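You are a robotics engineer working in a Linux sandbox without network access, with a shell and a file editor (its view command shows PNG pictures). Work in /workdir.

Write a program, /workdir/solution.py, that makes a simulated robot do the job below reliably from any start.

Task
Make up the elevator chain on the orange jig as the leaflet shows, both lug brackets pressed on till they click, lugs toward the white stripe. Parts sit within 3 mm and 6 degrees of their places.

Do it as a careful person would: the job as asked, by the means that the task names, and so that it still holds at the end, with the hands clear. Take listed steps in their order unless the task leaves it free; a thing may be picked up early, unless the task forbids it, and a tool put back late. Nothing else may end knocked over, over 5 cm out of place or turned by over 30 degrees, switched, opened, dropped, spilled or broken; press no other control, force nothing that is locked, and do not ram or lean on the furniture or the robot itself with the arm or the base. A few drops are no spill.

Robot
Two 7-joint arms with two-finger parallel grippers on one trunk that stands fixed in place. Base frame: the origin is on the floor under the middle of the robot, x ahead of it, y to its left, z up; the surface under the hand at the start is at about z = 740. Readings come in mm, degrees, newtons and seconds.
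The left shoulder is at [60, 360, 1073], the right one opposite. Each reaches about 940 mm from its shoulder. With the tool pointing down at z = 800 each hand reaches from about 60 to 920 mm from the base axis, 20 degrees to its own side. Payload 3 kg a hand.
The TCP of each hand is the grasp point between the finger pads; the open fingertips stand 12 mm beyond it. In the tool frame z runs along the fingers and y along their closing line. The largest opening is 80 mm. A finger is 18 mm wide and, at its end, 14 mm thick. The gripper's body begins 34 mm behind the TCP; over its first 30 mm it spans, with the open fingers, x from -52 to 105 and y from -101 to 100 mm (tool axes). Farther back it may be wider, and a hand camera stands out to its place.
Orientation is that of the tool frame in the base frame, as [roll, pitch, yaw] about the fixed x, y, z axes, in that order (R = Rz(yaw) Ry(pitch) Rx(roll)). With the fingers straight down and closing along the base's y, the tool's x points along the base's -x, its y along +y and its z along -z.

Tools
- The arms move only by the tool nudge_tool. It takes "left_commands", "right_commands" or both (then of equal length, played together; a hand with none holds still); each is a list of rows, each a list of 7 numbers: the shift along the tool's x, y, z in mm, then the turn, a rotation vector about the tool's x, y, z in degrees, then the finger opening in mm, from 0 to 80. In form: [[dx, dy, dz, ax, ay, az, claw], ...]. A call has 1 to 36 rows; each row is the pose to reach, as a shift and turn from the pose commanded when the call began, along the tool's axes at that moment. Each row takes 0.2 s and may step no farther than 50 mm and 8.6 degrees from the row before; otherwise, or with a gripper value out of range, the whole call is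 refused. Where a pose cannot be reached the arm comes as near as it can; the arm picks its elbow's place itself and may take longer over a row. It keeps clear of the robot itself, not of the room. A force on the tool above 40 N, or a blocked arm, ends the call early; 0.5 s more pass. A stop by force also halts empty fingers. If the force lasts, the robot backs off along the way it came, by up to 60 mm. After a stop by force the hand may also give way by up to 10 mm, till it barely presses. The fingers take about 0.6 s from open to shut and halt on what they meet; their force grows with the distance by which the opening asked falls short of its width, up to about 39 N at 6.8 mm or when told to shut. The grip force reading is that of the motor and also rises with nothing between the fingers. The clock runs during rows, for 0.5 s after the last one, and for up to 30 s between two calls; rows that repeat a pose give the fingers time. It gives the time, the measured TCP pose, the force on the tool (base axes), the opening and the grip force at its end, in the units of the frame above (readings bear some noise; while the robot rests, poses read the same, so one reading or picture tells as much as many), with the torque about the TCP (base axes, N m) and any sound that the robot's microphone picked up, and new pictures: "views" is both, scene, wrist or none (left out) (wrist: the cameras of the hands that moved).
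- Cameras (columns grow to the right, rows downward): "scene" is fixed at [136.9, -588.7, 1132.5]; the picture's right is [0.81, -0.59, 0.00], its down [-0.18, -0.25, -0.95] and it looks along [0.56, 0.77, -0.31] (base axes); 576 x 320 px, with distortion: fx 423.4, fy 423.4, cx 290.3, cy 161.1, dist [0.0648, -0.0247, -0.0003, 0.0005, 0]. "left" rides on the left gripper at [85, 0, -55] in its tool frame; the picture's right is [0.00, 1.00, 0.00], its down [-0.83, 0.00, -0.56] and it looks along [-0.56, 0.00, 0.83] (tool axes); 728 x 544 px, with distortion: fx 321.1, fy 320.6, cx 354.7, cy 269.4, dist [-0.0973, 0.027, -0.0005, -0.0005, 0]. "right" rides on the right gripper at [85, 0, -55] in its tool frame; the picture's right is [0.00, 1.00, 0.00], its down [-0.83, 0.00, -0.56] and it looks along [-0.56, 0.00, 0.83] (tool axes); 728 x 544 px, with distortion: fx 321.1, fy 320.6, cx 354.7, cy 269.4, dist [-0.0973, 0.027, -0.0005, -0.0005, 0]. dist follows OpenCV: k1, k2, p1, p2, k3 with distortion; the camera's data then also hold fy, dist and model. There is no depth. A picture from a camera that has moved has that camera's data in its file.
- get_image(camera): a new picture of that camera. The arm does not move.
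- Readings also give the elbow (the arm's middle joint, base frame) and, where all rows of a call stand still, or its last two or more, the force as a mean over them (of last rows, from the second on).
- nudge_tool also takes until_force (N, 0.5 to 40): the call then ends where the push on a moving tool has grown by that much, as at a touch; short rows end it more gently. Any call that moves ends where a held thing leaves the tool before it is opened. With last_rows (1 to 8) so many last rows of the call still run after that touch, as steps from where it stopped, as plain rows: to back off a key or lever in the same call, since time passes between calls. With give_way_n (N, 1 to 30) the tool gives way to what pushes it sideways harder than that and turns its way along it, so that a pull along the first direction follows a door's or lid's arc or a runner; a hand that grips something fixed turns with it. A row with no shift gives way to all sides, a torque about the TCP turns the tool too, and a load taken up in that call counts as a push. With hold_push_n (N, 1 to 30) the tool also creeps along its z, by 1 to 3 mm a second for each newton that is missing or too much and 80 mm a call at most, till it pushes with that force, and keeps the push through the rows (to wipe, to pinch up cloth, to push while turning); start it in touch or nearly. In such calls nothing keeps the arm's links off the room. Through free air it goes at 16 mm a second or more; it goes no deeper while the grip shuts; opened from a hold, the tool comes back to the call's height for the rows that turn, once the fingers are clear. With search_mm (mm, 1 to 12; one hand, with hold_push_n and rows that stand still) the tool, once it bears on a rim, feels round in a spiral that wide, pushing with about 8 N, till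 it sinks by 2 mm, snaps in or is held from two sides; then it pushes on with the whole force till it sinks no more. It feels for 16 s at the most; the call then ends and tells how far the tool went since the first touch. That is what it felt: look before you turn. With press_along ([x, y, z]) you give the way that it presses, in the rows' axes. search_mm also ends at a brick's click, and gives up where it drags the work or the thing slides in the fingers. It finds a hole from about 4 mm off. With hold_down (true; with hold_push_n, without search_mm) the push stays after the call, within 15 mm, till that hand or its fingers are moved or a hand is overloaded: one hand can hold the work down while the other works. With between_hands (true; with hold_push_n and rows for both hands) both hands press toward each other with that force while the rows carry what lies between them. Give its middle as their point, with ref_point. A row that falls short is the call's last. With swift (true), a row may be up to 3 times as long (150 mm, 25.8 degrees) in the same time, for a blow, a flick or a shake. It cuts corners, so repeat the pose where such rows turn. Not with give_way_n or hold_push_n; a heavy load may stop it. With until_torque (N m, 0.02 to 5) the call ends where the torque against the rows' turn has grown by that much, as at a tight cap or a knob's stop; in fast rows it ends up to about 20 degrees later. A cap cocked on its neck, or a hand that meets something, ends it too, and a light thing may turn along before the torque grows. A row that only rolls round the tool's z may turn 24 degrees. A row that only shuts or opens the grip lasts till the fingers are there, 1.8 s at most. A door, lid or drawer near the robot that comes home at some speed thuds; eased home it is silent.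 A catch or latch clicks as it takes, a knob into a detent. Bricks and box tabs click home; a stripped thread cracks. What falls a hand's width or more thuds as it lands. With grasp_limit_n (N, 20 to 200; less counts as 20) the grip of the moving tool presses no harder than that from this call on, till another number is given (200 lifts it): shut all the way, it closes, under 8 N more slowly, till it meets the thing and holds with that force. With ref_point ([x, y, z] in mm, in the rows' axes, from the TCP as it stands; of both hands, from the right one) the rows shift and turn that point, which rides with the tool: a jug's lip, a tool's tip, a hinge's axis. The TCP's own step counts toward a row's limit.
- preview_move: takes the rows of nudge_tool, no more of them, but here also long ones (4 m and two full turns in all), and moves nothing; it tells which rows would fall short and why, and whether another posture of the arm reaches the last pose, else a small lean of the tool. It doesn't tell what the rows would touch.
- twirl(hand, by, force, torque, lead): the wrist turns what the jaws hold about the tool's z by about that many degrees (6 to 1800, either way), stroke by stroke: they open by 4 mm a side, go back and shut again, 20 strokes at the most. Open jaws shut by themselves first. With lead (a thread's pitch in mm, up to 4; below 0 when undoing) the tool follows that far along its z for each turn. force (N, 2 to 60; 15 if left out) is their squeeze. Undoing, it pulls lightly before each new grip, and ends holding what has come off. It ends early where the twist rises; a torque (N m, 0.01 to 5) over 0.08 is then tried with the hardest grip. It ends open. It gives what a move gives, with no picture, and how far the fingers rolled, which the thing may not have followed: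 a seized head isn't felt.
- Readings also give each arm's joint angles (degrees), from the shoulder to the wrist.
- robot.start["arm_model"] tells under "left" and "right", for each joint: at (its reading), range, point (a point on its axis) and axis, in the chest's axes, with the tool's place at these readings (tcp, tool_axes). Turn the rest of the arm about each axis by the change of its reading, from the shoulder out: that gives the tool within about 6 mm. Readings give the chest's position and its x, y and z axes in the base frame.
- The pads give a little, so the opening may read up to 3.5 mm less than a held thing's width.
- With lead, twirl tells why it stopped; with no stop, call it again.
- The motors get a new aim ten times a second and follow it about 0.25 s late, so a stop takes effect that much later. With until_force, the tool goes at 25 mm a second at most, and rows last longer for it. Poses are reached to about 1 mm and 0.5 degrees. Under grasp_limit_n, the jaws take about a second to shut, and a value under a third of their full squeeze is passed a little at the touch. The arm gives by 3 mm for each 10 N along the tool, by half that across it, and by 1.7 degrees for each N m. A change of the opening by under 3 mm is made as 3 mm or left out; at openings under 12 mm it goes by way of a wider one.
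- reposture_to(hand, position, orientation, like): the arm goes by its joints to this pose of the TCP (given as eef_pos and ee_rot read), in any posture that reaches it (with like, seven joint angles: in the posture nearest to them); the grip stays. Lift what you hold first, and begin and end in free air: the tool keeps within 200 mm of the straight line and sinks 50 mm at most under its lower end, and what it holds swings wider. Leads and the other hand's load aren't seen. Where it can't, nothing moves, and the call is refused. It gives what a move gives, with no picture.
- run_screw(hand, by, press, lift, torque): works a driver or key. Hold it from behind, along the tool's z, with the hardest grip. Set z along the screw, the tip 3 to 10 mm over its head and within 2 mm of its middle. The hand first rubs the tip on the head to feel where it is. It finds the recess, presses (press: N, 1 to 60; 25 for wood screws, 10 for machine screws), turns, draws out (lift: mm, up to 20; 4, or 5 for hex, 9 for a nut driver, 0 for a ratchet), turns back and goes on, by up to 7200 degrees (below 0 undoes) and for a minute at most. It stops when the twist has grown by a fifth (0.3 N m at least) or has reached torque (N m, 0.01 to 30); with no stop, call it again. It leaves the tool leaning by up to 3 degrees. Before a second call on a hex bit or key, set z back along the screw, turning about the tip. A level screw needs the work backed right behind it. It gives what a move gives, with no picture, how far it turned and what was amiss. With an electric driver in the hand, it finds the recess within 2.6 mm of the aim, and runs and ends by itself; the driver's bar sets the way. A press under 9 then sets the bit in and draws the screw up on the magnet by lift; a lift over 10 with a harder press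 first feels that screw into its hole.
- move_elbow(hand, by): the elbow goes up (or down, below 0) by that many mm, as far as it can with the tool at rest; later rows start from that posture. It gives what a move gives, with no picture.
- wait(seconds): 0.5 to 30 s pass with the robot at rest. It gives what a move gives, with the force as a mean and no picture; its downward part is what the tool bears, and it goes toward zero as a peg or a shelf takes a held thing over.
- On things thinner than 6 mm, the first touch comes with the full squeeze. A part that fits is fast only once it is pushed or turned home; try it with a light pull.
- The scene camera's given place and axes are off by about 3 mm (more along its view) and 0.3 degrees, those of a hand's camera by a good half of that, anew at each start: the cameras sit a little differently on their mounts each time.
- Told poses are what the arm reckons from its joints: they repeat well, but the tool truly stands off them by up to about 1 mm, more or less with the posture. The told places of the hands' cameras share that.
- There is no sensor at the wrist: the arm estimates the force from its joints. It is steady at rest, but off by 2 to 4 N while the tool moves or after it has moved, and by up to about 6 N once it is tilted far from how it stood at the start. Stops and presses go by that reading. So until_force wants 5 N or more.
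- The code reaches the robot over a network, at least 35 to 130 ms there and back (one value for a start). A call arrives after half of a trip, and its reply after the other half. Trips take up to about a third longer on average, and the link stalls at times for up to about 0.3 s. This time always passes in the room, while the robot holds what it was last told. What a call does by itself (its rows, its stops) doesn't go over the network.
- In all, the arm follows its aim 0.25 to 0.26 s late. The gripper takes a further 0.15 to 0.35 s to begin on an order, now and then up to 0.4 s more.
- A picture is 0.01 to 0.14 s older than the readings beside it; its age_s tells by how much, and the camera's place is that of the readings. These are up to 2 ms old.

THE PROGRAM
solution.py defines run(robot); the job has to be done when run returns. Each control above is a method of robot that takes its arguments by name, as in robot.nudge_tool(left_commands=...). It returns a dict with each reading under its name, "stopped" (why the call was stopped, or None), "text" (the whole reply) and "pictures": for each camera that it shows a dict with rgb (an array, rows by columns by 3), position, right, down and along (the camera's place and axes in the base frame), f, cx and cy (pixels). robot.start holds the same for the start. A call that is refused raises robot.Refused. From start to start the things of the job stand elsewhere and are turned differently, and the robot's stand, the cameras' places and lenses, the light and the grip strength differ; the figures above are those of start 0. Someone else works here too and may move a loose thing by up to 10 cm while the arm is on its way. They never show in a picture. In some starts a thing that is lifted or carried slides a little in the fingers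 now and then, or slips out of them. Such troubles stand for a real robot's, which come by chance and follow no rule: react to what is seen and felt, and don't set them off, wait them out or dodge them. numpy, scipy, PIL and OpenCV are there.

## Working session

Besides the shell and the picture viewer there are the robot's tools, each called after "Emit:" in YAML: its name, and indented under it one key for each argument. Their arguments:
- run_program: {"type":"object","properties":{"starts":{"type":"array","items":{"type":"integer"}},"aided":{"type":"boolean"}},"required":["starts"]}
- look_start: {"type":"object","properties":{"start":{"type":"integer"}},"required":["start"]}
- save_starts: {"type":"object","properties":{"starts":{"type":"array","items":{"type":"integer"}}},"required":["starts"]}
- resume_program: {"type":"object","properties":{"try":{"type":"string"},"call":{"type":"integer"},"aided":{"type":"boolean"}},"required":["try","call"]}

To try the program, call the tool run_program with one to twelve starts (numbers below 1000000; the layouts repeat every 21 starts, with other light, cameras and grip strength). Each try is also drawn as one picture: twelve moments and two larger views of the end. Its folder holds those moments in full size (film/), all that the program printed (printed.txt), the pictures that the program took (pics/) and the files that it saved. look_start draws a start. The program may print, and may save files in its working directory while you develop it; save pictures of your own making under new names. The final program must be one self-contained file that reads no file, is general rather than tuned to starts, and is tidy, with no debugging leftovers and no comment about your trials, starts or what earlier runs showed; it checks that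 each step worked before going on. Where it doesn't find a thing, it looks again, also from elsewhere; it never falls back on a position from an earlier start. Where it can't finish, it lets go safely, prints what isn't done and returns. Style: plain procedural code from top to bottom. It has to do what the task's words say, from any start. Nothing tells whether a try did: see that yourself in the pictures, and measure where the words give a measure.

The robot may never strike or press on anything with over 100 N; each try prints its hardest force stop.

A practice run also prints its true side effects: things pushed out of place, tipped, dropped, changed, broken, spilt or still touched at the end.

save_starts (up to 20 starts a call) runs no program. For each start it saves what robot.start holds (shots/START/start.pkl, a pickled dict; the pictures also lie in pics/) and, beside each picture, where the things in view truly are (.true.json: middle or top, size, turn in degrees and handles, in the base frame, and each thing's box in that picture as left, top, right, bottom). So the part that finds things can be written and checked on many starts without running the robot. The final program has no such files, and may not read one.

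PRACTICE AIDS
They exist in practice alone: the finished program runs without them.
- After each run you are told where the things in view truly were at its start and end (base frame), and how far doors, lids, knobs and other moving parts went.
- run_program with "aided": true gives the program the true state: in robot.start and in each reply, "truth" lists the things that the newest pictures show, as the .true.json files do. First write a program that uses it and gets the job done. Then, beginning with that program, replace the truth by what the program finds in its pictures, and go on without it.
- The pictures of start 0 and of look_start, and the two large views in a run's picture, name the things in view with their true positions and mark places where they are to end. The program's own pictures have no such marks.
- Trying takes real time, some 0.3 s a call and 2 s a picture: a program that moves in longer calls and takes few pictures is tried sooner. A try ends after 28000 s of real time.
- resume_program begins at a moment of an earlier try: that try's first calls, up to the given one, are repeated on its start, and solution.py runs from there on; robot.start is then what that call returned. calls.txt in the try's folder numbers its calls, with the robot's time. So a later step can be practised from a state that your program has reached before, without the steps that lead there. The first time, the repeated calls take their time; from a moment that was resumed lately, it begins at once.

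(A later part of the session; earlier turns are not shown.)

```bash
cd /workdir; cat src/c1_find.py
```

```text
# ---------------------------------------------------------------- finding the loose parts

LEVELS = np.arange(TABLE_Z + 3, TABLE_Z + 85, 4.0)
SURE = 0.56
REVERSIBLE = ("roller", "sidebar")


def hues(colours):
    """Two measures of colour and a less telling one of brightness."""
    return np.log(colours + 1e-3) @ np.array([[10, -5, 1], [0, 10, 1], [-10, -5, 1]], np.float32)


def hues_on(part, views):
    """The hues that the views show on the faces of a part."""
    shape, found = SHAPES[part["kind"]], [np.zeros((0, 3))]
    points, normals = shape["faces"]
    for view in views:
        eye = carry(inverse(part["pose"]), view["eye"])
        facing = (unit(eye - points) * normals).sum(1) > 0.5
        shown = carry(part["pose"], points[facing & ~hidden(shape, points + 0.5 * normals, eye)])
        pixels, inside = project(view, shown)
        inside &= unhidden(view, shown, neighbours(part["pose"], state["placed"]))
        found.append(hues(view["image"][pixel_cells(pixels[inside])]))
    return np.vstack(found)


def likeness(kind, found):
    return np.exp(-np.square(found - state["hues"][kind]) @ np.ones(3, np.float32))


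def edge_volume(views, kind=None):
    """For each level, each of eight directions and each ground cell, how clear an edge the views show
    there, from 0 to 255; and in a ninth place how like that of a kind of part the colour is."""
    grid = ground_grid(BOARD_Z)
    volume, seen, windows = np.zeros((len(LEVELS), 9, *grid.shape[:2]), np.uint8), np.full(grid.shape[:2], 0.03, np.float32), []
    for view in views:
        steep = unit(view["eye"] - grid)[..., 2] * project(view, grid)[1]
        for window in ndimage.find_objects((steep > 0.7).astype(int)):
            free = unhidden(view, grid[window].reshape(-1, 3), ()).reshape(steep[window].shape) & (steep[window] > 0)
            weight = (ndimage.binary_erosion(free, iterations=3) * steep[window] ** 6).astype(np.float32)
            seen[window] += weight
            windows.append((view, window, weight))
    for view, window, weight in windows:
        image, weight = cv2.GaussianBlur(view["image"], (0, 0), 0.8), 255 * weight / seen[window]
        for level, z in enumerate(LEVELS):
            pixels = project(view, grid[window] + (z - BOARD_Z) * Z)[0]
            flat = sample(image, pixels)
            share = weight * sample(view["open"], pixels) if "open" in view else weight
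            dx, dy = (cv2.Sobel(flat, cv2.CV_32F, k, 1 - k) / 8 for k in (0, 1))
            even, odd = (dy * dy - dx * dx) @ np.ones(3, np.float32), (-2 * dx * dy) @ np.ones(3, np.float32)
            strength = np.hypot(even, odd) + 0.3 ** 2
            for way in range(8):
                turn = np.float32(way * np.pi / 4)
                clear = np.maximum(even * np.cos(turn) + odd * np.sin(turn), 0) / strength
                volume[level, way][window] += (share * clear * clear * clear).astype(np.uint8)
            if kind:
                volume[level, 8][window] += (weight * likeness(kind, hues(flat))).astype(np.uint8)
    return volume


def resting_poses(kind, places, yaw):
    """Poses of a part that lies on the board, leans on its edge, lies beside it or is racked."""
    local = carry(inverse(state["jig"]), places)[:, :2]
    beyond = (local - np.clip(local, BOARD[0:4:2], BOARD[1:4:2])) @ state["jig"][:3, :2].T
    gap, outward, spin = np.linalg.norm(beyond, axis=1), unit(beyond), frame(turn=yaw * Z)
    extent = ROLLER_R if kind == "roller" else PLATE_R + HALF * abs(outward @ spin[:3, 0])
    tilt = np.zeros(len(places))
    for _ in range(4):
        tilt = np.arctan2(BOARD_Z - TABLE_Z, gap + extent * np.cos(tilt)) * (gap > 0) * (gap < extent)
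    poses = np.tile(spin, (len(places), 1, 1))
    leaning = tilt > 0
    poses[leaning, :3, :3] = Rotation.from_rotvec((np.cross(Z, outward) * tilt[:, None])[leaning]).as_matrix() @ spin[:3, :3]
    poses[:, :2, 3] = places[:, :2]
    poses[:, 2, 3] = np.where(gap > 0, TABLE_Z + extent * np.sin(tilt), BOARD_Z)
    return np.concatenate([poses, shifted(poses[gap == 0], RACK_TOP * Z)]).astype(np.float32)


def scan(kind, volume, places):
    """The poses of a part whose upper rims fit the edge volume best, at each place, and their scores."""
    shape = SHAPES[kind]
    rows = shape["edges"][shape["edges"][:, 5] > 0.9]
    rows = rows[~hidden(shape, rows[:, :3] + 1.5 * (rows[:, 3:6] + rows[:, 6:9]), 1e4 * Z)]
    telling = np.cumsum(np.where(abs(rows[:, 6]) > 0.01, 1.0, 0.2))
    rows = rows[np.searchsorted(telling, np.linspace(0.1, telling[-1] - 0.1, 48))]
    points = np.c_[rows[:, :3] + rows[:, 9:10] * rows[:, 6:9], np.ones(len(rows))].astype(np.float32)
    directions = np.degrees(np.arctan2(rows[:, 7], rows[:, 6])) + 90
    to_cells = np.array([[0, 0, 0.25, 0.5 - LEVELS[0] / 4], [1 / CELL, 0, 0, 0.5 - AREA[0][0] / CELL],
                         [0, 1 / CELL, 0, 0.5 - AREA[1][0] / CELL]], np.float32)
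    best = scores = None
    for yaw in np.arange(0, {"roller": 1, "lug bracket": 360}.get(kind, 180), 7.5):
        poses = resting_poses(kind, places, yaw)
        cells = ((to_cells @ poses).transpose(1, 0, 2).reshape(-1, 4) @ points.T).astype(np.int32).reshape(3, len(poses), -1)
        ways = np.round((directions + yaw) / 22.5).astype(np.int32) % 8
        score = volume.take(((cells[0] * 9 + ways) * volume.shape[2] + cells[1]) * volume.shape[3] + cells[2]).mean(1)
        if best is None:
            best, scores = poses, score
        best[score > scores], scores = poses[score > scores], np.maximum(score, scores)
    return best.astype(float), scores


def spine(kind, pose):
    return carry(pose, np.linspace(-HALF * X, HALF * X, 5) * (kind != "roller") + 2 * Z)


def crowding(kind, poses, part):
    """Which of the poses would take up the room of a part."""
    near = np.linalg.norm(poses[:, :2, 3] - part["pose"][:2, 3], axis=1) < 100
    gaps = spine(kind, poses[near])[:, :, None, :2] - spine(part["kind"], part["pose"])[:, :2]
    near[near] = np.linalg.norm(gaps, axis=3).min((1, 2)) < 23
    return near


def neighbours(pose, parts):
    return [part for part in parts if 0 < np.linalg.norm(part["pose"][:3, 3] - pose[:3, 3]) < 130]


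def face_up(kind, pose):
    """The same pose with the upper face counted as the top, for a part that is alike on both faces."""
    if kind in REVERSIBLE and pose[2, 2] < 0:
        return pose @ frame(2 * SHAPES[kind]["middle"], 180 * X)
    return pose


def levelled(kind, pose, views, others):
    """The pose of a part fitted anew as lying level, if it lies on the table, the board or a rack."""
    for level in (TABLE_Z, BOARD_Z, BOARD_Z + RACK_TOP):
        if tilt_of(pose) < 4.5 and abs(pose[2, 3] - level) < 1.6:
            return fit(kind, frame([*pose[:2, 3], level], yaw_of(pose) * Z), views, (2, 2, 1e-3, 1e-3, 1e-3, 2), others, reaches=(3, 2))[0]
    return pose


def near_board(aside, before, behind):
    """Which ground cells lie on the board or within some margins of it."""
    local = carry(inverse(state["jig"]), ground_grid(BOARD_Z))[..., :2]
    return ((local > np.subtract(BOARD[0:4:2], (aside, before))) & (local < np.add(BOARD[1:4:2], (aside, behind)))).all(-1)


def try_pose(kind, guess, views, others):
    """A candidate for a part, fitted to the views that look down on it."""
    near = [view for view in views if unit(view["eye"] - guess[:3, 3])[2] > 0.65]
    pose, quality, count = fit(kind, guess, near, (4, 4, 4, 10, 10, 6), neighbours(guess, others), slide=4)
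    return {"kind": kind, "pose": face_up(kind, pose), "quality": quality * min(count / 150, 1)}


def best_of(found, wanted):
    found = sorted(found, key=lambda part: -part["quality"])
    return [part for kind, number in wanted.items() for part in [p for p in found if p["kind"] == kind][:number]]


def find_upright(views, wanted):
    """Look for the wanted numbers of parts that lie the right way up beside the jig."""
    volume = edge_volume(views)
    grid = ground_grid(BOARD_Z)
    local = carry(inverse(state["jig"]), grid)[..., :2]
    busy = ndimage.uniform_filter(volume[3:7, :8].max((0, 1)) / 255, 21) > 0.08
    busy &= near_board(130, 65, 65) & (abs(local) > [JIG_HALF, JIG_SIDE]).any(-1) & (np.indices(busy.shape).sum(0) % 2 == 0)
    scans = {kind: scan(kind, volume, grid[busy]) for kind in wanted}
    found = []
    for _ in range(45):
        poses, scores = max(scans.values(), key=lambda pair: pair[1].max())
        site, top = poses[scores.argmax(), :3, 3], scores.max()
        trials = []
        for kind, (poses, scores) in scans.items():
            here = np.linalg.norm(poses[:, :2, 3] - site[:2], axis=1) < 9
            if scores[here].max() > 0.6 * top:
                for flip in (0, 180) if kind == "lug bracket" else (0,):
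                    trials.append(try_pose(kind, poses[(scores * here).argmax()] @ frame(turn=flip * Z), views, state["placed"]))
                scores[here] = 0
        best = max(trials, key=lambda trial: trial["quality"], default=None)
        if best and best["quality"] > 0.48:
            found.append(dict(best, pose=levelled(best["kind"], best["pose"], views, state["placed"])))
            for kind, (poses, scores) in scans.items():
                scores[crowding(kind, poses, best)] = 0
        sure = [part["kind"] for part in found if part["quality"] > SURE]
        if all(sure.count(kind) >= number for kind, number in wanted.items()):
            break
    return best_of(found, wanted)


def scan_tumbled(kind, volume, sites):
    """For each way in which a part may have fallen, its best pose among the sites (level, x and y cells); the best first."""
    shape, results = SHAPES[kind], []
    strides = np.array(volume.strides) // volume.itemsize
    bases = (sites @ strides[[0, 2, 3]]).astype(np.int32)
    for pitch in (0,) if kind == "roller" else (0, -18, 18, -38, 38):
        for roll in (0, -22, 22, -45, 45, -66, 66, -87, 87) + (() if kind in REVERSIBLE else (-106, 106, -132, 132, -155, 155, 180)):
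            attitude = frame(turn=pitch * Y) @ frame(turn=roll * X) @ frame(-shape["middle"])
            attitude[2, 3] -= carry(attitude, shape["skin"])[:, 2].min()
            points, _, tangents = edges_seen(shape, carry(inverse(attitude), 1e4 * Z))
            telling = np.cumsum(np.hypot(*(tangents @ attitude[:3, :3].T)[:, :2].T) * np.where(abs(tangents[:, 0]) > 0.9999, 0.4, 1.0))
            chosen = np.searchsorted(telling, np.linspace(0.1, telling[-1] - 0.1, 56))
            for yaw in np.arange(0, 360 if kind == "lug bracket" else 180, 7.5):
                pose = frame(turn=yaw * Z) @ attitude
                spots, along = carry(pose, points[chosen]), tangents[chosen] @ pose[:3, :3].T
                ways = np.round(np.degrees(np.arctan2(along[:, 1], along[:, 0])) / 22.5) % 8
                offsets = np.round(np.c_[np.maximum(spots[:, 2] - 1, 0) / 4, ways, spots[:, :2] / CELL]) @ strides
                scores = volume.take(offsets.astype(np.int32)[:, None] + bases, mode="clip").mean(0)
                level, x, y = sites[scores.argmax()]
                results.append((scores.max(), shifted(pose, [AREA[0][0] + CELL * x, AREA[1][0] + CELL * y, LEVELS[level] - 1])))
    return [pose for _, pose in sorted(results, key=lambda result: -result[0])]


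def find_tumbled(views, kind, known):
    """Look for a part in any attitude, also on the jig, where the work place has changed since the first look."""
    change = mosaic(views, ground_grid(BOARD_Z + 8)) - state["first look"]
    changed = ndimage.binary_opening(abs(change - np.median(change, (0, 1))).max(2) > 0.16)
    changed = ndimage.binary_dilation(changed, iterations=4) & near_board(150, 55, 60)
    views = [blind_to(view, [{"kind": "jig", "pose": state["jig"]}, *known]) for view in views]
    volume = edge_volume(views)
    volume *= changed
    rounded = ndimage.uniform_filter(volume[2:14, [1, 2, 3, 5, 6, 7]].max(1).mean(0), 45)
    busy = changed & (rounded > 0.12 * rounded.max()) & (np.indices(changed.shape).sum(0) % 2 == 0)
    heights = terrain(known)
    low, high = ndimage.minimum_filter(heights[::2, ::2], 45), ndimage.maximum_filter(heights[::2, ::2], 25)
    sites = np.array([(level, *cell) for level in (0, 3, 5, 7, 9, 11, 13, 15)
                      for cell in np.argwhere(busy & (low < LEVELS[level] + 4) & (high > LEVELS[level] - 6))])
    state["nsites"], state["dbg"] = len(sites), (changed, volume[5].max(0), busy)  #D
    marks, tried, trials = SHAPES[kind]["middle"] + [[30, 0, 0], [-30, 0, 0], [0, 0, 25], [0, 0, 0]], np.zeros((0, 4, 3)), []
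    heights, points = widen(heights, 3), SHAPES[kind]["skin"][::10]
    for guess in scan_tumbled(kind, volume, sites) if len(sites) else ():
        gaps = np.linalg.norm(tried - carry(guess, marks), axis=2)
        if headroom(heights, guess, points) < 6 and (gaps.max(1) > 8).all() and (gaps[:, 2:].max(1) < 16).sum() < 6:
            tried = np.vstack([tried, [carry(guess, marks)]])
            trials.append(try_pose(kind, guess, views, known))
            if len(trials) > 90 or trials[-1]["quality"] > 0.66:
                break
    state["trials"] = list(trials)  #D
    trials = [try_pose(kind, trial["pose"], views, known) for trial in best_of(trials, {kind: 6})]
    return best_of([trial for trial in trials if trial["quality"] > 0.45 and headroom(heights, trial["pose"], points) < 3], {kind: 1})


def find_parts(views, wanted):
    """Look through the views for the wanted numbers of loose parts."""
    upright = find_upright(views, wanted)
    found = [part for part in upright if part["quality"] > SURE]
    for kind, number in wanted.items():
        for _ in range(number - sum(part["kind"] == kind for part in found)):
            doubtful = [part for part in upright if part["kind"] == kind and not any(crowding(kind, part["pose"][None], other)[0] for other in found)]
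            best = best_of(doubtful + find_tumbled(views, kind, state["placed"] + found), {kind: 1})
            if not best:
                break
            found += best
    return found
```

```bash
cd /workdir; cat src/c2_plan.py src/d_move.py
```

```text
# ---------------------------------------------------------------- planning grasps
# A way to hold a part, in the part's frame: where (x, y), the width there, the turns of the hand,
# the heights of the fingertips over the part's underside, a cost, and the leans of the hand.

ANY_TURN, ANY_LEAN, LITTLE_LEAN = range(0, 360, 10), range(-100, 101, 5), range(-10, 11, 5)
FROM_BELOW = (0, 0, 29.0, (0, 180), (-12,), 8, range(160, 201, 5))
HOLDS = {
    "pin link": [(0, 0, 73.0, (90, 270), (12, 17), 0, ANY_LEAN), FROM_BELOW]
    + [(x, 0, 9.5, ANY_TURN, (7, 16), 3, ANY_LEAN) for x in (-HALF, HALF)],
    "bush link": [(0, 0, 29.0, (0, 180), (0.6,), 0, LITTLE_LEAN), FROM_BELOW]
    + [(x, 0, 15.0, ANY_TURN, (5.5, 10, 14), 2, ANY_LEAN) for x in (-HALF, HALF)],
    "roller": [(0, 0, 39.7, ANY_TURN, (1.5, 5), 0, ANY_LEAN)],
    "sidebar": [(0, 0, 29.0, (0, 180), (0.6,), 0, LITTLE_LEAN)],
    "lug bracket": [(0, LUG_Y, 4.0, (0, 180), (6,), 0, range(-30, 31, 5)), (0, LUG_Y, 44.0, (90, 270), (10, 5, 7.5), 3, range(-120, 121, 5))],
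}
LIKE_TURNS = {"pin link": (0, 180), "bush link": (0, 180), "roller": range(0, 360, 15), "sidebar": (0, 180), "lug bracket": (0,)}
BODY = np.vstack([skin(block(HAND_BOXES), 12.0)[0], skin(block([(-50, 50, -50, 50, -215, -100)]), 40.0)[0]])


def cells_of(points):
    return tuple(np.clip(points[..., k] - AREA[k][0] + 0.5, 0, AREA[k][1] - AREA[k][0] - 1).astype(int) for k in (0, 1))


def stamp(heights, points):
    np.maximum.at(heights, cells_of(points), points[:, 2])


def map_ground(views):
    """A height map of what stays put: table, board, jig with its cleats, and the leaflet."""
    grid = ground_grid(TABLE_Z)
    across = carry(inverse(state["jig"]), grid.reshape(-1, 3)).reshape(grid.shape)[..., 1]
    light = mosaic(views, grid).mean(2)
    behind = (across > BOARD[3] + 25) & (light > 0)
    table, paper = np.percentile(light[behind], [30, 95])
    leaflet = largest_patch(ndimage.binary_opening(behind & (light > (table + paper) / 2), iterations=3)) | (across > BOARD[3] + 190)
    rise = 2.0 * CELL * np.cumsum(np.maximum.accumulate(ndimage.binary_dilation(leaflet, iterations=2), 0), 0)
    heights = cv2.resize((TABLE_Z + rise).astype(np.float32), None, fx=CELL, fy=CELL)
    cleats = (-JIG_HALF - 10, JIG_HALF + 10, -JIG_SIDE - 10, JIG_SIDE + 10, 0, 10)
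    stamp(heights, carry(state["jig"], np.vstack([skin(block([BOARD, cleats]), 0.9)[0], SHAPES["jig"]["skin"]])))
    state["ground"] = heights


def map_racks():
    for part in state["loose"]:
        if abs(part["pose"][2, 3] - BOARD_Z - RACK_TOP) < 3:
            rack = carry(part["pose"], skin(block([(-15, 15, -19, 19, -1, 0)]), 0.7)[0])
            stamp(state["ground"], rack * [1, 1, 0] + (BOARD_Z + RACK_TOP) * Z)


def all_parts(without=None):
    return [part for part in state["loose"] + state["placed"] if part is not without]


def terrain(parts):
    """The height map with parts lying on it."""
    heights = state["ground"].copy()
    for part in parts:
        stamp(heights, carry(part["pose"], SHAPES[part["kind"]]["skin"]))
    return heights


def widen(heights, margin):
    return cv2.dilate(heights, cv2.getStructuringElement(cv2.MORPH_ELLIPSE, (2 * margin + 1,) * 2))


def headroom(heights, poses, points):
    """For each pose, the least height of the points over the height map."""
    rows = shifted(poses, [-AREA[0][0], -AREA[1][0], 0]).reshape(-1, 4, 4).transpose(1, 0, 2)[:3].astype(np.float32)
    points, least = np.c_[points, np.ones(len(points))].T.astype(np.float32), np.zeros(rows.shape[1])
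    for first in range(0, len(least), 100):
        x, y, z = np.ascontiguousarray(rows[:, first:first + 100]) @ points
        least[first:first + 100] = (z - cv2.remap(heights, y, x, cv2.INTER_NEAREST, borderMode=cv2.BORDER_REPLICATE)).min(1)
    return least.reshape(poses.shape[:-2])


@cache
def finger_points(opening):
    return skin(block(finger_boxes(opening)), 3.0)[0]


def stretch(hand, tools):
    """How far the wrist is from the shoulder; the arm is straight at FULL_STRETCH."""
    flange = tools[..., :3, 3] - 207 * tools[..., :3, 2] - [60, 360 * SIDE[hand], 1073]
    along = (flange * tools[..., :3, 2]).sum(-1)
    return np.hypot(np.sqrt((flange ** 2).sum(-1) - along ** 2) - 88, along)


def swing_and_twist(hand, tools):
    """Tool poses as a lean from the vertical, a yaw, and how far that is from the middle of the wrist's range."""
    lean = unit(np.cross(-Z, tools[..., :3, 2])) * np.degrees(np.arccos(np.clip(-tools[..., 2, 2:3], -1, 1)))
    yaw = yaw_of(Rotation.from_rotvec(-lean, degrees=True).as_matrix() @ tools[..., :3, :3]) - 180
    middle = np.degrees(np.arctan2(tools[..., 1, 3] - 360 * SIDE[hand], tools[..., 0, 3] - 60)) - 45 * SIDE[hand]
    return lean, middle + wrap(yaw - middle), wrap(yaw - middle)


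def posture_cost(hand, tools):
    lean, _, twist = swing_and_twist(hand, tools)
    lean, spare = np.linalg.norm(lean, axis=-1), FULL_STRETCH - stretch(hand, tools)
    cost = (np.maximum(45 - spare, 0) / 22) ** 2 + (np.maximum(14 - spare, 0) / 5) ** 2 + (lean / 30) ** 2
    return np.where((spare > 3) & (lean < 60) & (abs(twist) < 148), cost + (np.maximum(abs(twist) - 110, 0) / 30) ** 2, np.inf)


def room_cost(maps, tools, points):
    """Nothing for a hand with room to spare, more where it is tight, and endless where it would touch."""
    cost = np.full(len(tools), np.inf)
    clear = headroom(maps[2], tools, BODY) > 2.5
    clear[clear] = headroom(maps[0], tools[clear], points) > 0.1
    cost[clear] = 1.5 * (headroom(maps[1], tools[clear], points) < 0.1)
    return cost


def margin_maps(without=None, extra=()):
    heights = terrain([*all_parts(without), *extra])
    return [widen(heights, margin) for margin in (1, 3, 6)]


@cache
def grips_of(hold):
    """Tool poses in the part's frame for one way to hold it, with their leans and costs."""
    x, y, _, turns, floors, price, leans = hold
    rows = []
    for floor in floors:
        for lean in leans:
            cos, sin = np.cos(np.radians(lean)), np.sin(np.radians(lean))
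            height = floor + 9 * (abs(cos) + abs(sin))
            for depth in (3, 7, 10.6)[:1 + (abs(lean) > 25) + (abs(lean) > 50)]:
                grip = tool_pose([0, 0, height - (depth - 3) * cos], 0, lean) @ frame(-depth * Z)
                cost = price + 0.2 * abs(floor - floors[0]) + 2 * ((lean - np.mean(leans)) / min(np.ptp(leans) / 2, 45)) ** 2 + 0.4 * (depth - 3)
                for turn in turns:
                    out_of_sight = max(-np.sign(x) * np.cos(np.radians(turn)), 0)
                    rows.append((frame([x, y, 0], turn * Z) @ grip, lean, cost + 2 * out_of_sight))
    return [np.array(column) for column in zip(*rows)]


def find_grasps(part, extra=()):
    """The ways in which a hand can take a part from where it lies, the cheapest first."""
    with_part, without_part = margin_maps(None, extra), margin_maps(part, extra)
    grasps = []
    for hold in HOLDS[part["kind"]]:
        width, (grips, leans, prices) = hold[2], grips_of(hold)
        openings = np.minimum([width + 20, width + 11], 80)
        for hand in SIDE:
            costs = prices + posture_cost(hand, part["pose"] @ grips)
            ways = np.flatnonzero(np.isfinite(costs))
            tools = part["pose"] @ grips[ways]
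            rooms = np.array([room_cost(with_part, tools, finger_points(opening)) + 0.3 * k for k, opening in enumerate(openings)])
            costs = costs[ways] + rooms.min(0) + room_cost(without_part, tools, finger_points(width))
            for missed in state["missed"]:
                costs += 3 * (np.linalg.norm(tools[:, :3, 3] - missed[:3, 3], axis=1) < 10) * (abs(tools[:, :3, 1] @ missed[:3, 1]) > 0.93)
            grasps += [{"hand": hand, "grip": grips[k], "post": hold[0], "lean": leans[k], "width": width, "opening": opening, "cost": cost}
                       for k, opening, cost in zip(ways, openings[rooms.argmin(0)], costs) if cost < np.inf]
    return sorted(grasps, key=lambda grasp: grasp["cost"])


def release_opening(width):
    return min(width + 10, 80)


def release_poses(kind, grasp, seated):
    """The poses, against lying level, in which a part can be let go. On the board it may stand askew
    and fall level, so that the hand leans less; one that is upside down is tipped onto its side."""
    lean = grasp["lean"]
    if seated:
        return [np.eye(4)] if abs(lean) <= 35 else []
    excesses = {lean - np.clip(lean, -most, most) for most in (25, 35, 45, 55)}
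    turns = [excess * grasp["grip"][:3, 1] for excess in excesses if abs(excess) <= (60 if kind == "lug bracket" else 50)]
    poses, points = [], SHAPES[kind]["skin"][::5]
    for turn in (145 * X, -145 * X) if lean > 150 else turns:
        pose = frame(turn=turn)
        lowest = points[carry(pose, points)[:, 2].argmin()]
        poses.append(shifted(pose, lowest * [1, 1, 0] - carry(pose, lowest)))
    return poses


def best_plan(kind, grasps, goals, maps, seated):
    """The cheapest of the grasps with which the part can be set down at one of the goals, with its pose there."""
    best = {"cost": np.inf}
    for grasp in grasps:
        if grasp["cost"] > best["cost"]:
            break
        for askew in release_poses(kind, grasp, seated):
            tools = goals @ askew @ grasp["grip"]
            costs = grasp["cost"] + 0.2 * askew[2, 3] + (min(tilt_of(askew), 60) / 22) ** 2 + posture_cost(grasp["hand"], tools)
            ways = np.flatnonzero(costs < best["cost"])
            if len(ways):
                costs = costs[ways] + room_cost(maps, tools[ways], finger_points(release_opening(grasp["width"])))
                if costs.min() < best["cost"]:
                    goal = goals[ways[costs.argmin()]]
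                    best = dict(grasp, cost=costs.min(), goal=goal, release=goal @ askew, seated=seated)
    return best


def like_poses(kind, pose):
    return np.array([pose @ frame(turn=turn * Z) for turn in LIKE_TURNS[kind]])


def free_spots(part):
    """Level poses on free pieces of the board, those handiest for both arms first."""
    spots = [carry(state["jig"], [x, y, 0]) for x in range(-300, 301, 10) for y in range(-180, -60, 10)]
    spots.sort(key=lambda spot: np.hypot(spot[0] - 620, spot[1]))
    around = SHAPES[part["kind"]]["skin"][::20] * [1, 1, 0]
    heights, board = terrain(all_parts(part)), cv2.erode(state["ground"], np.ones((25, 25)))
    poses = []
    for margin in (32, 22, 12):
        wide = widen(heights, margin)
        for spot in spots:
            for turn in (0,) if part["kind"] == "roller" else (0, 90):
                pose = frame(spot, (yaw_of(state["jig"]) + turn) * Z)
                cells = cells_of(carry(pose, around))
                fresh = all(np.linalg.norm(pose[:3] @ [40, 0, 0, 1] - other[:3] @ [40, 0, 0, 1]) > 50 for other in poses)
                if wide[cells].max() < BOARD_Z + 1 and board[cells].min() > BOARD_Z - 1 and fresh:
                    poses.append(pose)
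        if len(poses) > 3:
            break
    return poses[:5]


def plan_to_board(part, seat, extra=()):
    """A plan that lays the part on a free piece of the board from which it can go on to its seat."""
    kind, lying = part["kind"], part["pose"]
    grasps, maps, later_maps = find_grasps(part), margin_maps(part), margin_maps(part, extra)
    best = {"cost": np.inf}
    for spot in free_spots(part):
        for pose in (spot, spot @ frame(turn=180 * Z)) if kind == "lug bracket" else (spot,):
            first = best_plan(kind, grasps, like_poses(kind, pose), maps, False)
            if first["cost"] < best["cost"]:
                part["pose"] = first["goal"]
                onward = best_plan(kind, find_grasps(part, extra), like_poses(kind, seat), later_maps, True)
                part["pose"] = lying
                best = min(best, dict(first, cost=first["cost"] + onward["cost"]), key=lambda plan: plan["cost"])
    return best


def plan_for(part, seat):
    """How to bring a part to its seat, straight or by way of the board."""
    plan = best_plan(part["kind"], find_grasps(part), like_poses(part["kind"], seat), margin_maps(part), True)
    if plan["cost"] > 5:
        detour = plan_to_board(part, seat)
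        if detour["cost"] + 3 < plan["cost"]:
            return detour
    return plan


def on_the_jig(part):
    local = carry(inverse(state["jig"]) @ part["pose"], SHAPES[part["kind"]]["skin"])
    return (abs(local[:, :2]) < [JIG_HALF, JIG_SIDE]).all(1).any()


def shut_in(part, chain):
    """Whether the growing chain would keep the hands from a part."""
    if carry(inverse(state["jig"]), part["pose"][:3, 3])[1] < 0:
        return False
    now, later = (min([grasp["cost"] for grasp in find_grasps(part, extra)], default=np.inf) for extra in ((), chain))
    return later > now + 2


# ---------------------------------------------------------------- moving the arms

REST, REST_JOINTS = np.array([480.0, 430.0, 1000.0]), [-10, -16, 0, 147, 0, 48, -10]


def note(reply):
    state["reply"] = reply
    heard = " ".join(line for line in reply["text"].splitlines() if line.startswith("heard"))
    state["clicks"] += heard.count("snap") + heard.count("click") - heard.count("pop")
    odd_text(reply)  #D
    return reply


def measured(hand):
    pose = frame(state["reply"][hand + "_eef_pos"])
    pose[:3, :3] = Rotation.from_euler("xyz", state["reply"][hand + "_ee_rot"], degrees=True).as_matrix()
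    return pose


def command(robot, hand, rows, **options):
    """Play rows, and see that the hand still has what it held."""
    reply = note(robot.nudge_tool(**{hand + "_commands": rows}, **options))
    state["aim"][hand] = measured(hand)
    held = state["held"]
    if held and ("left the tool" in str(reply["stopped"]) or reply[hand + "_opening"] < 0.5 * held["width"]):
        state["held"] = None
        raise Setback(f"a {held['part']['kind']} slipped out of the fingers")
    return reply


def way(hand, start, end, step):
    """Poses along the straight line from one tool pose to another."""
    (lean0, yaw0, _), (lean1, yaw1, _) = swing_and_twist(hand, start), swing_and_twist(hand, end)
    shift = end[:3, 3] - start[:3, 3]
    count = int(max(np.linalg.norm(shift) / step, (np.linalg.norm(lean1 - lean0) + abs(yaw1 - yaw0)) / 8)) + 1
    return [frame(start[:3, 3] + k * shift, lean0 + k * (lean1 - lean0)) @ tool_pose([0, 0, 0], yaw0 + k * (yaw1 - yaw0))
            for k in np.arange(1, count + 1) / count]


def follow(robot, hand, poses, claw=None, **options):
    """Play poses as rows. Tells whether the hand went all the way."""
    if claw is not None:
        state["claw"][hand] = float(claw)
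    for first in range(0, len(poses), 36):
        batch = poses[first:first + 36]
        steps = inverse(state["aim"][hand]) @ np.array(batch)
        reply = command(robot, hand, [[*step[:3, 3].tolist(), *turn_of(step).tolist(), state["claw"][hand]] for step in steps], **options)
        miss = inverse(batch[-1]) @ measured(hand)
        if reply["stopped"] or "out of reach" in reply["text"]:
            log("stop", hand, "touch" if "as was asked" in str(reply["stopped"]) else reply["stopped"], miss[:3, 3], reply[hand + "_ft_force"])  #D
            return False
        # The joints stick a little, so only half of what is missed counts as a lasting error.
        state["aim"][hand] = batch[-1] @ frame(miss[:3, 3] / 2, turn_of(miss) / 2)
    return True


def move(robot, hand, pose, claw=None, step=35.0, **options):
    return follow(robot, hand, way(hand, state["aim"][hand], pose, step), claw, **options)


def grip_to(robot, hand, opening):
    return follow(robot, hand, [state["aim"][hand]], opening)


def hand_points(hand):
    """Points on the hand and on what it holds, in the tool frame."""
    points = [BODY, finger_points(round(state["reply"][hand + "_opening"]))]
    if state["held"]:
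        points.append(carry(state["held"]["inside"], SHAPES[state["held"]["part"]["kind"]]["skin"][::12]))
    return np.vstack(points)


def drawn_in(hand, pose, spare, radius=900.0):
    """The pose moved toward the shoulder till it is within a radius and the arm has some reach to spare."""
    outward = (pose[:3, 3] - [60, 360 * SIDE[hand], 0]) * [1, 1, 0]
    pose = shifted(pose, -unit(outward) * max(np.linalg.norm(outward) - radius, 0))
    for _ in range(40):
        if stretch(hand, pose) > FULL_STRETCH - spare:
            pose = shifted(pose, -3 * unit(outward))
    return pose


def travel(robot, hand, target, claw=None, gap=10.0):
    """Go over the top of everything to a pose, or to the lowest free place above it."""
    stops = [state["aim"][hand], target]
    if np.linalg.norm(turn_of(inverse(stops[0]) @ target)) > 15:
        stops[1:1] = [drawn_in(hand, stop, 25, 760) for stop in stops]
    heights, points = widen(terrain(all_parts(state["held"] and state["held"]["part"])), 7), hand_points(hand)
    if claw is not None:
        points = np.vstack([points, finger_points(round(claw))])
    path = np.array([stops[0]] + [pose for a, b in zip(stops, stops[1:]) for pose in way(hand, a, b, 8.0)])
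    floors = path[:, 2, 3] + gap - headroom(heights, path, points)
    level = floors.max()
    if np.linalg.norm((target - stops[0])[:2, 3]) > 70:
        level = max(level, (path[:, 2, 3] - carry(path, points)[..., 2].min(1)).max() + BOARD_Z + PIN_TOP + 6)
    high = [shifted(stop, max(level - stop[2, 3], 0) * Z) for stop in stops]
    end = shifted(target, max(floors[-1] - target[2, 3], 0) * Z)
    rise = way(hand, stops[0], high[0], 15.0)
    onward = [pose for a, b in zip(high, high[1:]) for pose in way(hand, a, b, 30.0)] + way(hand, high[-1], end, 20.0) + [end]
    if claw is not None and claw != state["claw"][hand]:
        return follow(robot, hand, rise) and follow(robot, hand, onward, claw)
    return follow(robot, hand, rise + onward)


def hover(robot, hand, tool, height, claw=None, gap=5.0):
    """Bring the hand exactly over a pose, at a height or as low as is free."""
    travel(robot, hand, shifted(tool, height * Z), claw, gap)
    pose = shifted(tool, max(state["aim"][hand][2, 3] - tool[2, 3], height) * Z)
    for tries_left in (2, 1, 0):
        miss = inverse(pose) @ measured(hand)
        off, turned = np.linalg.norm(miss[:3, 3]), np.linalg.norm(turn_of(miss))
        if off > (15 if tries_left else 3):
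            raise Setback("the arm did not get to its place")
        if not tries_left or (off < 0.5 and turned < 0.4):
            return
        move(robot, hand, pose, step=12.0)


def lower(robot, hand, tool, force=7):
    """Go straight down to a little below a pose, till something is touched. Gives the height left."""
    move(robot, hand, shifted(tool, -1.5 * Z), step=4.0, until_force=force)
    return measured(hand)[2, 3] - tool[2, 3]


def push(robot, hand, force, rows, slant=0.0, **options):
    """Press down for a while. A slant toward the shoulder makes up for the arm's giving outward."""
    outward = unit((measured(hand)[:3, 3] - [60, 360 * SIDE[hand], 0]) * [1, 1, 0])
    down = measured(hand)[:3, :3].T @ unit(-Z - slant * outward)
    command(robot, hand, [[0, 0, 0, 0, 0, 0, state["claw"][hand]]] * rows, hold_push_n=force, press_along=down.tolist(), **options)
    log("push", force, options, measured(hand)[:3, 3], state["reply"].get(hand + "_mean force"))  #D


def elbow_swing(hand):
    return abs(state["reply"][hand + "_joint angles"][2])


def park(robot, hand):
    """Bring a hand to rest at its own side, with the elbow upright again."""
    rest = REST * [1, SIDE[hand], 1]
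    if np.linalg.norm(state["aim"][hand][:3, 3] - rest) > 20:
        travel(robot, hand, tool_pose(rest), 80, gap=25)
    if elbow_swing(hand) > 12 and measured(hand)[2, 3] > rest[2] - 70:
        log("reposture", hand, np.round(state["reply"][hand + "_joint angles"]))  #D
        with suppress(robot.Refused):
            note(robot.reposture_to(hand=hand, position=rest.tolist(), orientation=[180, 0, 180], like=REST_JOINTS))
            state["aim"][hand] = measured(hand)


def take_turn(robot, hand):
    """Put the other hand out of this one's way, and this one's elbow upright if it has swung far."""
    for each in SIDE:
        if each != hand or elbow_swing(each) > 30:
            park(robot, each)
    state["hand"] = hand


def look(robot, hand, pose, claw=None):
    """Take a picture from a pose, or from the nearest one that is free and in reach."""
    if not travel(robot, hand, drawn_in(hand, pose, 8), claw):
        note(robot.wait(seconds=0.5))
    picture = robot.get_image(camera=hand)["pictures"][hand]
    return make_view(picture, hand, measured(hand), state["reply"][hand + "_opening"])


def begin(robot):
    ground = np.full([int(b - a) for a, b in AREA], BOARD_Z + 60, np.float32)
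    state.update(aim={}, claw={}, mount={}, hand="left", held=None, bound=None, loose=[], placed=[], missed=[],
                 ground=ground, clicks=0, reply=robot.start)
    for hand in SIDE:
        picture = robot.start["pictures"][hand]
        camera = frame(picture["position"])
        camera[:3, :3] = Rotation.from_matrix(np.transpose([picture["right"], picture["down"], picture["along"]])).as_matrix()
        state["aim"][hand], state["claw"][hand] = measured(hand), 80.0
        state["mount"][hand] = inverse(measured(hand)) @ camera
```

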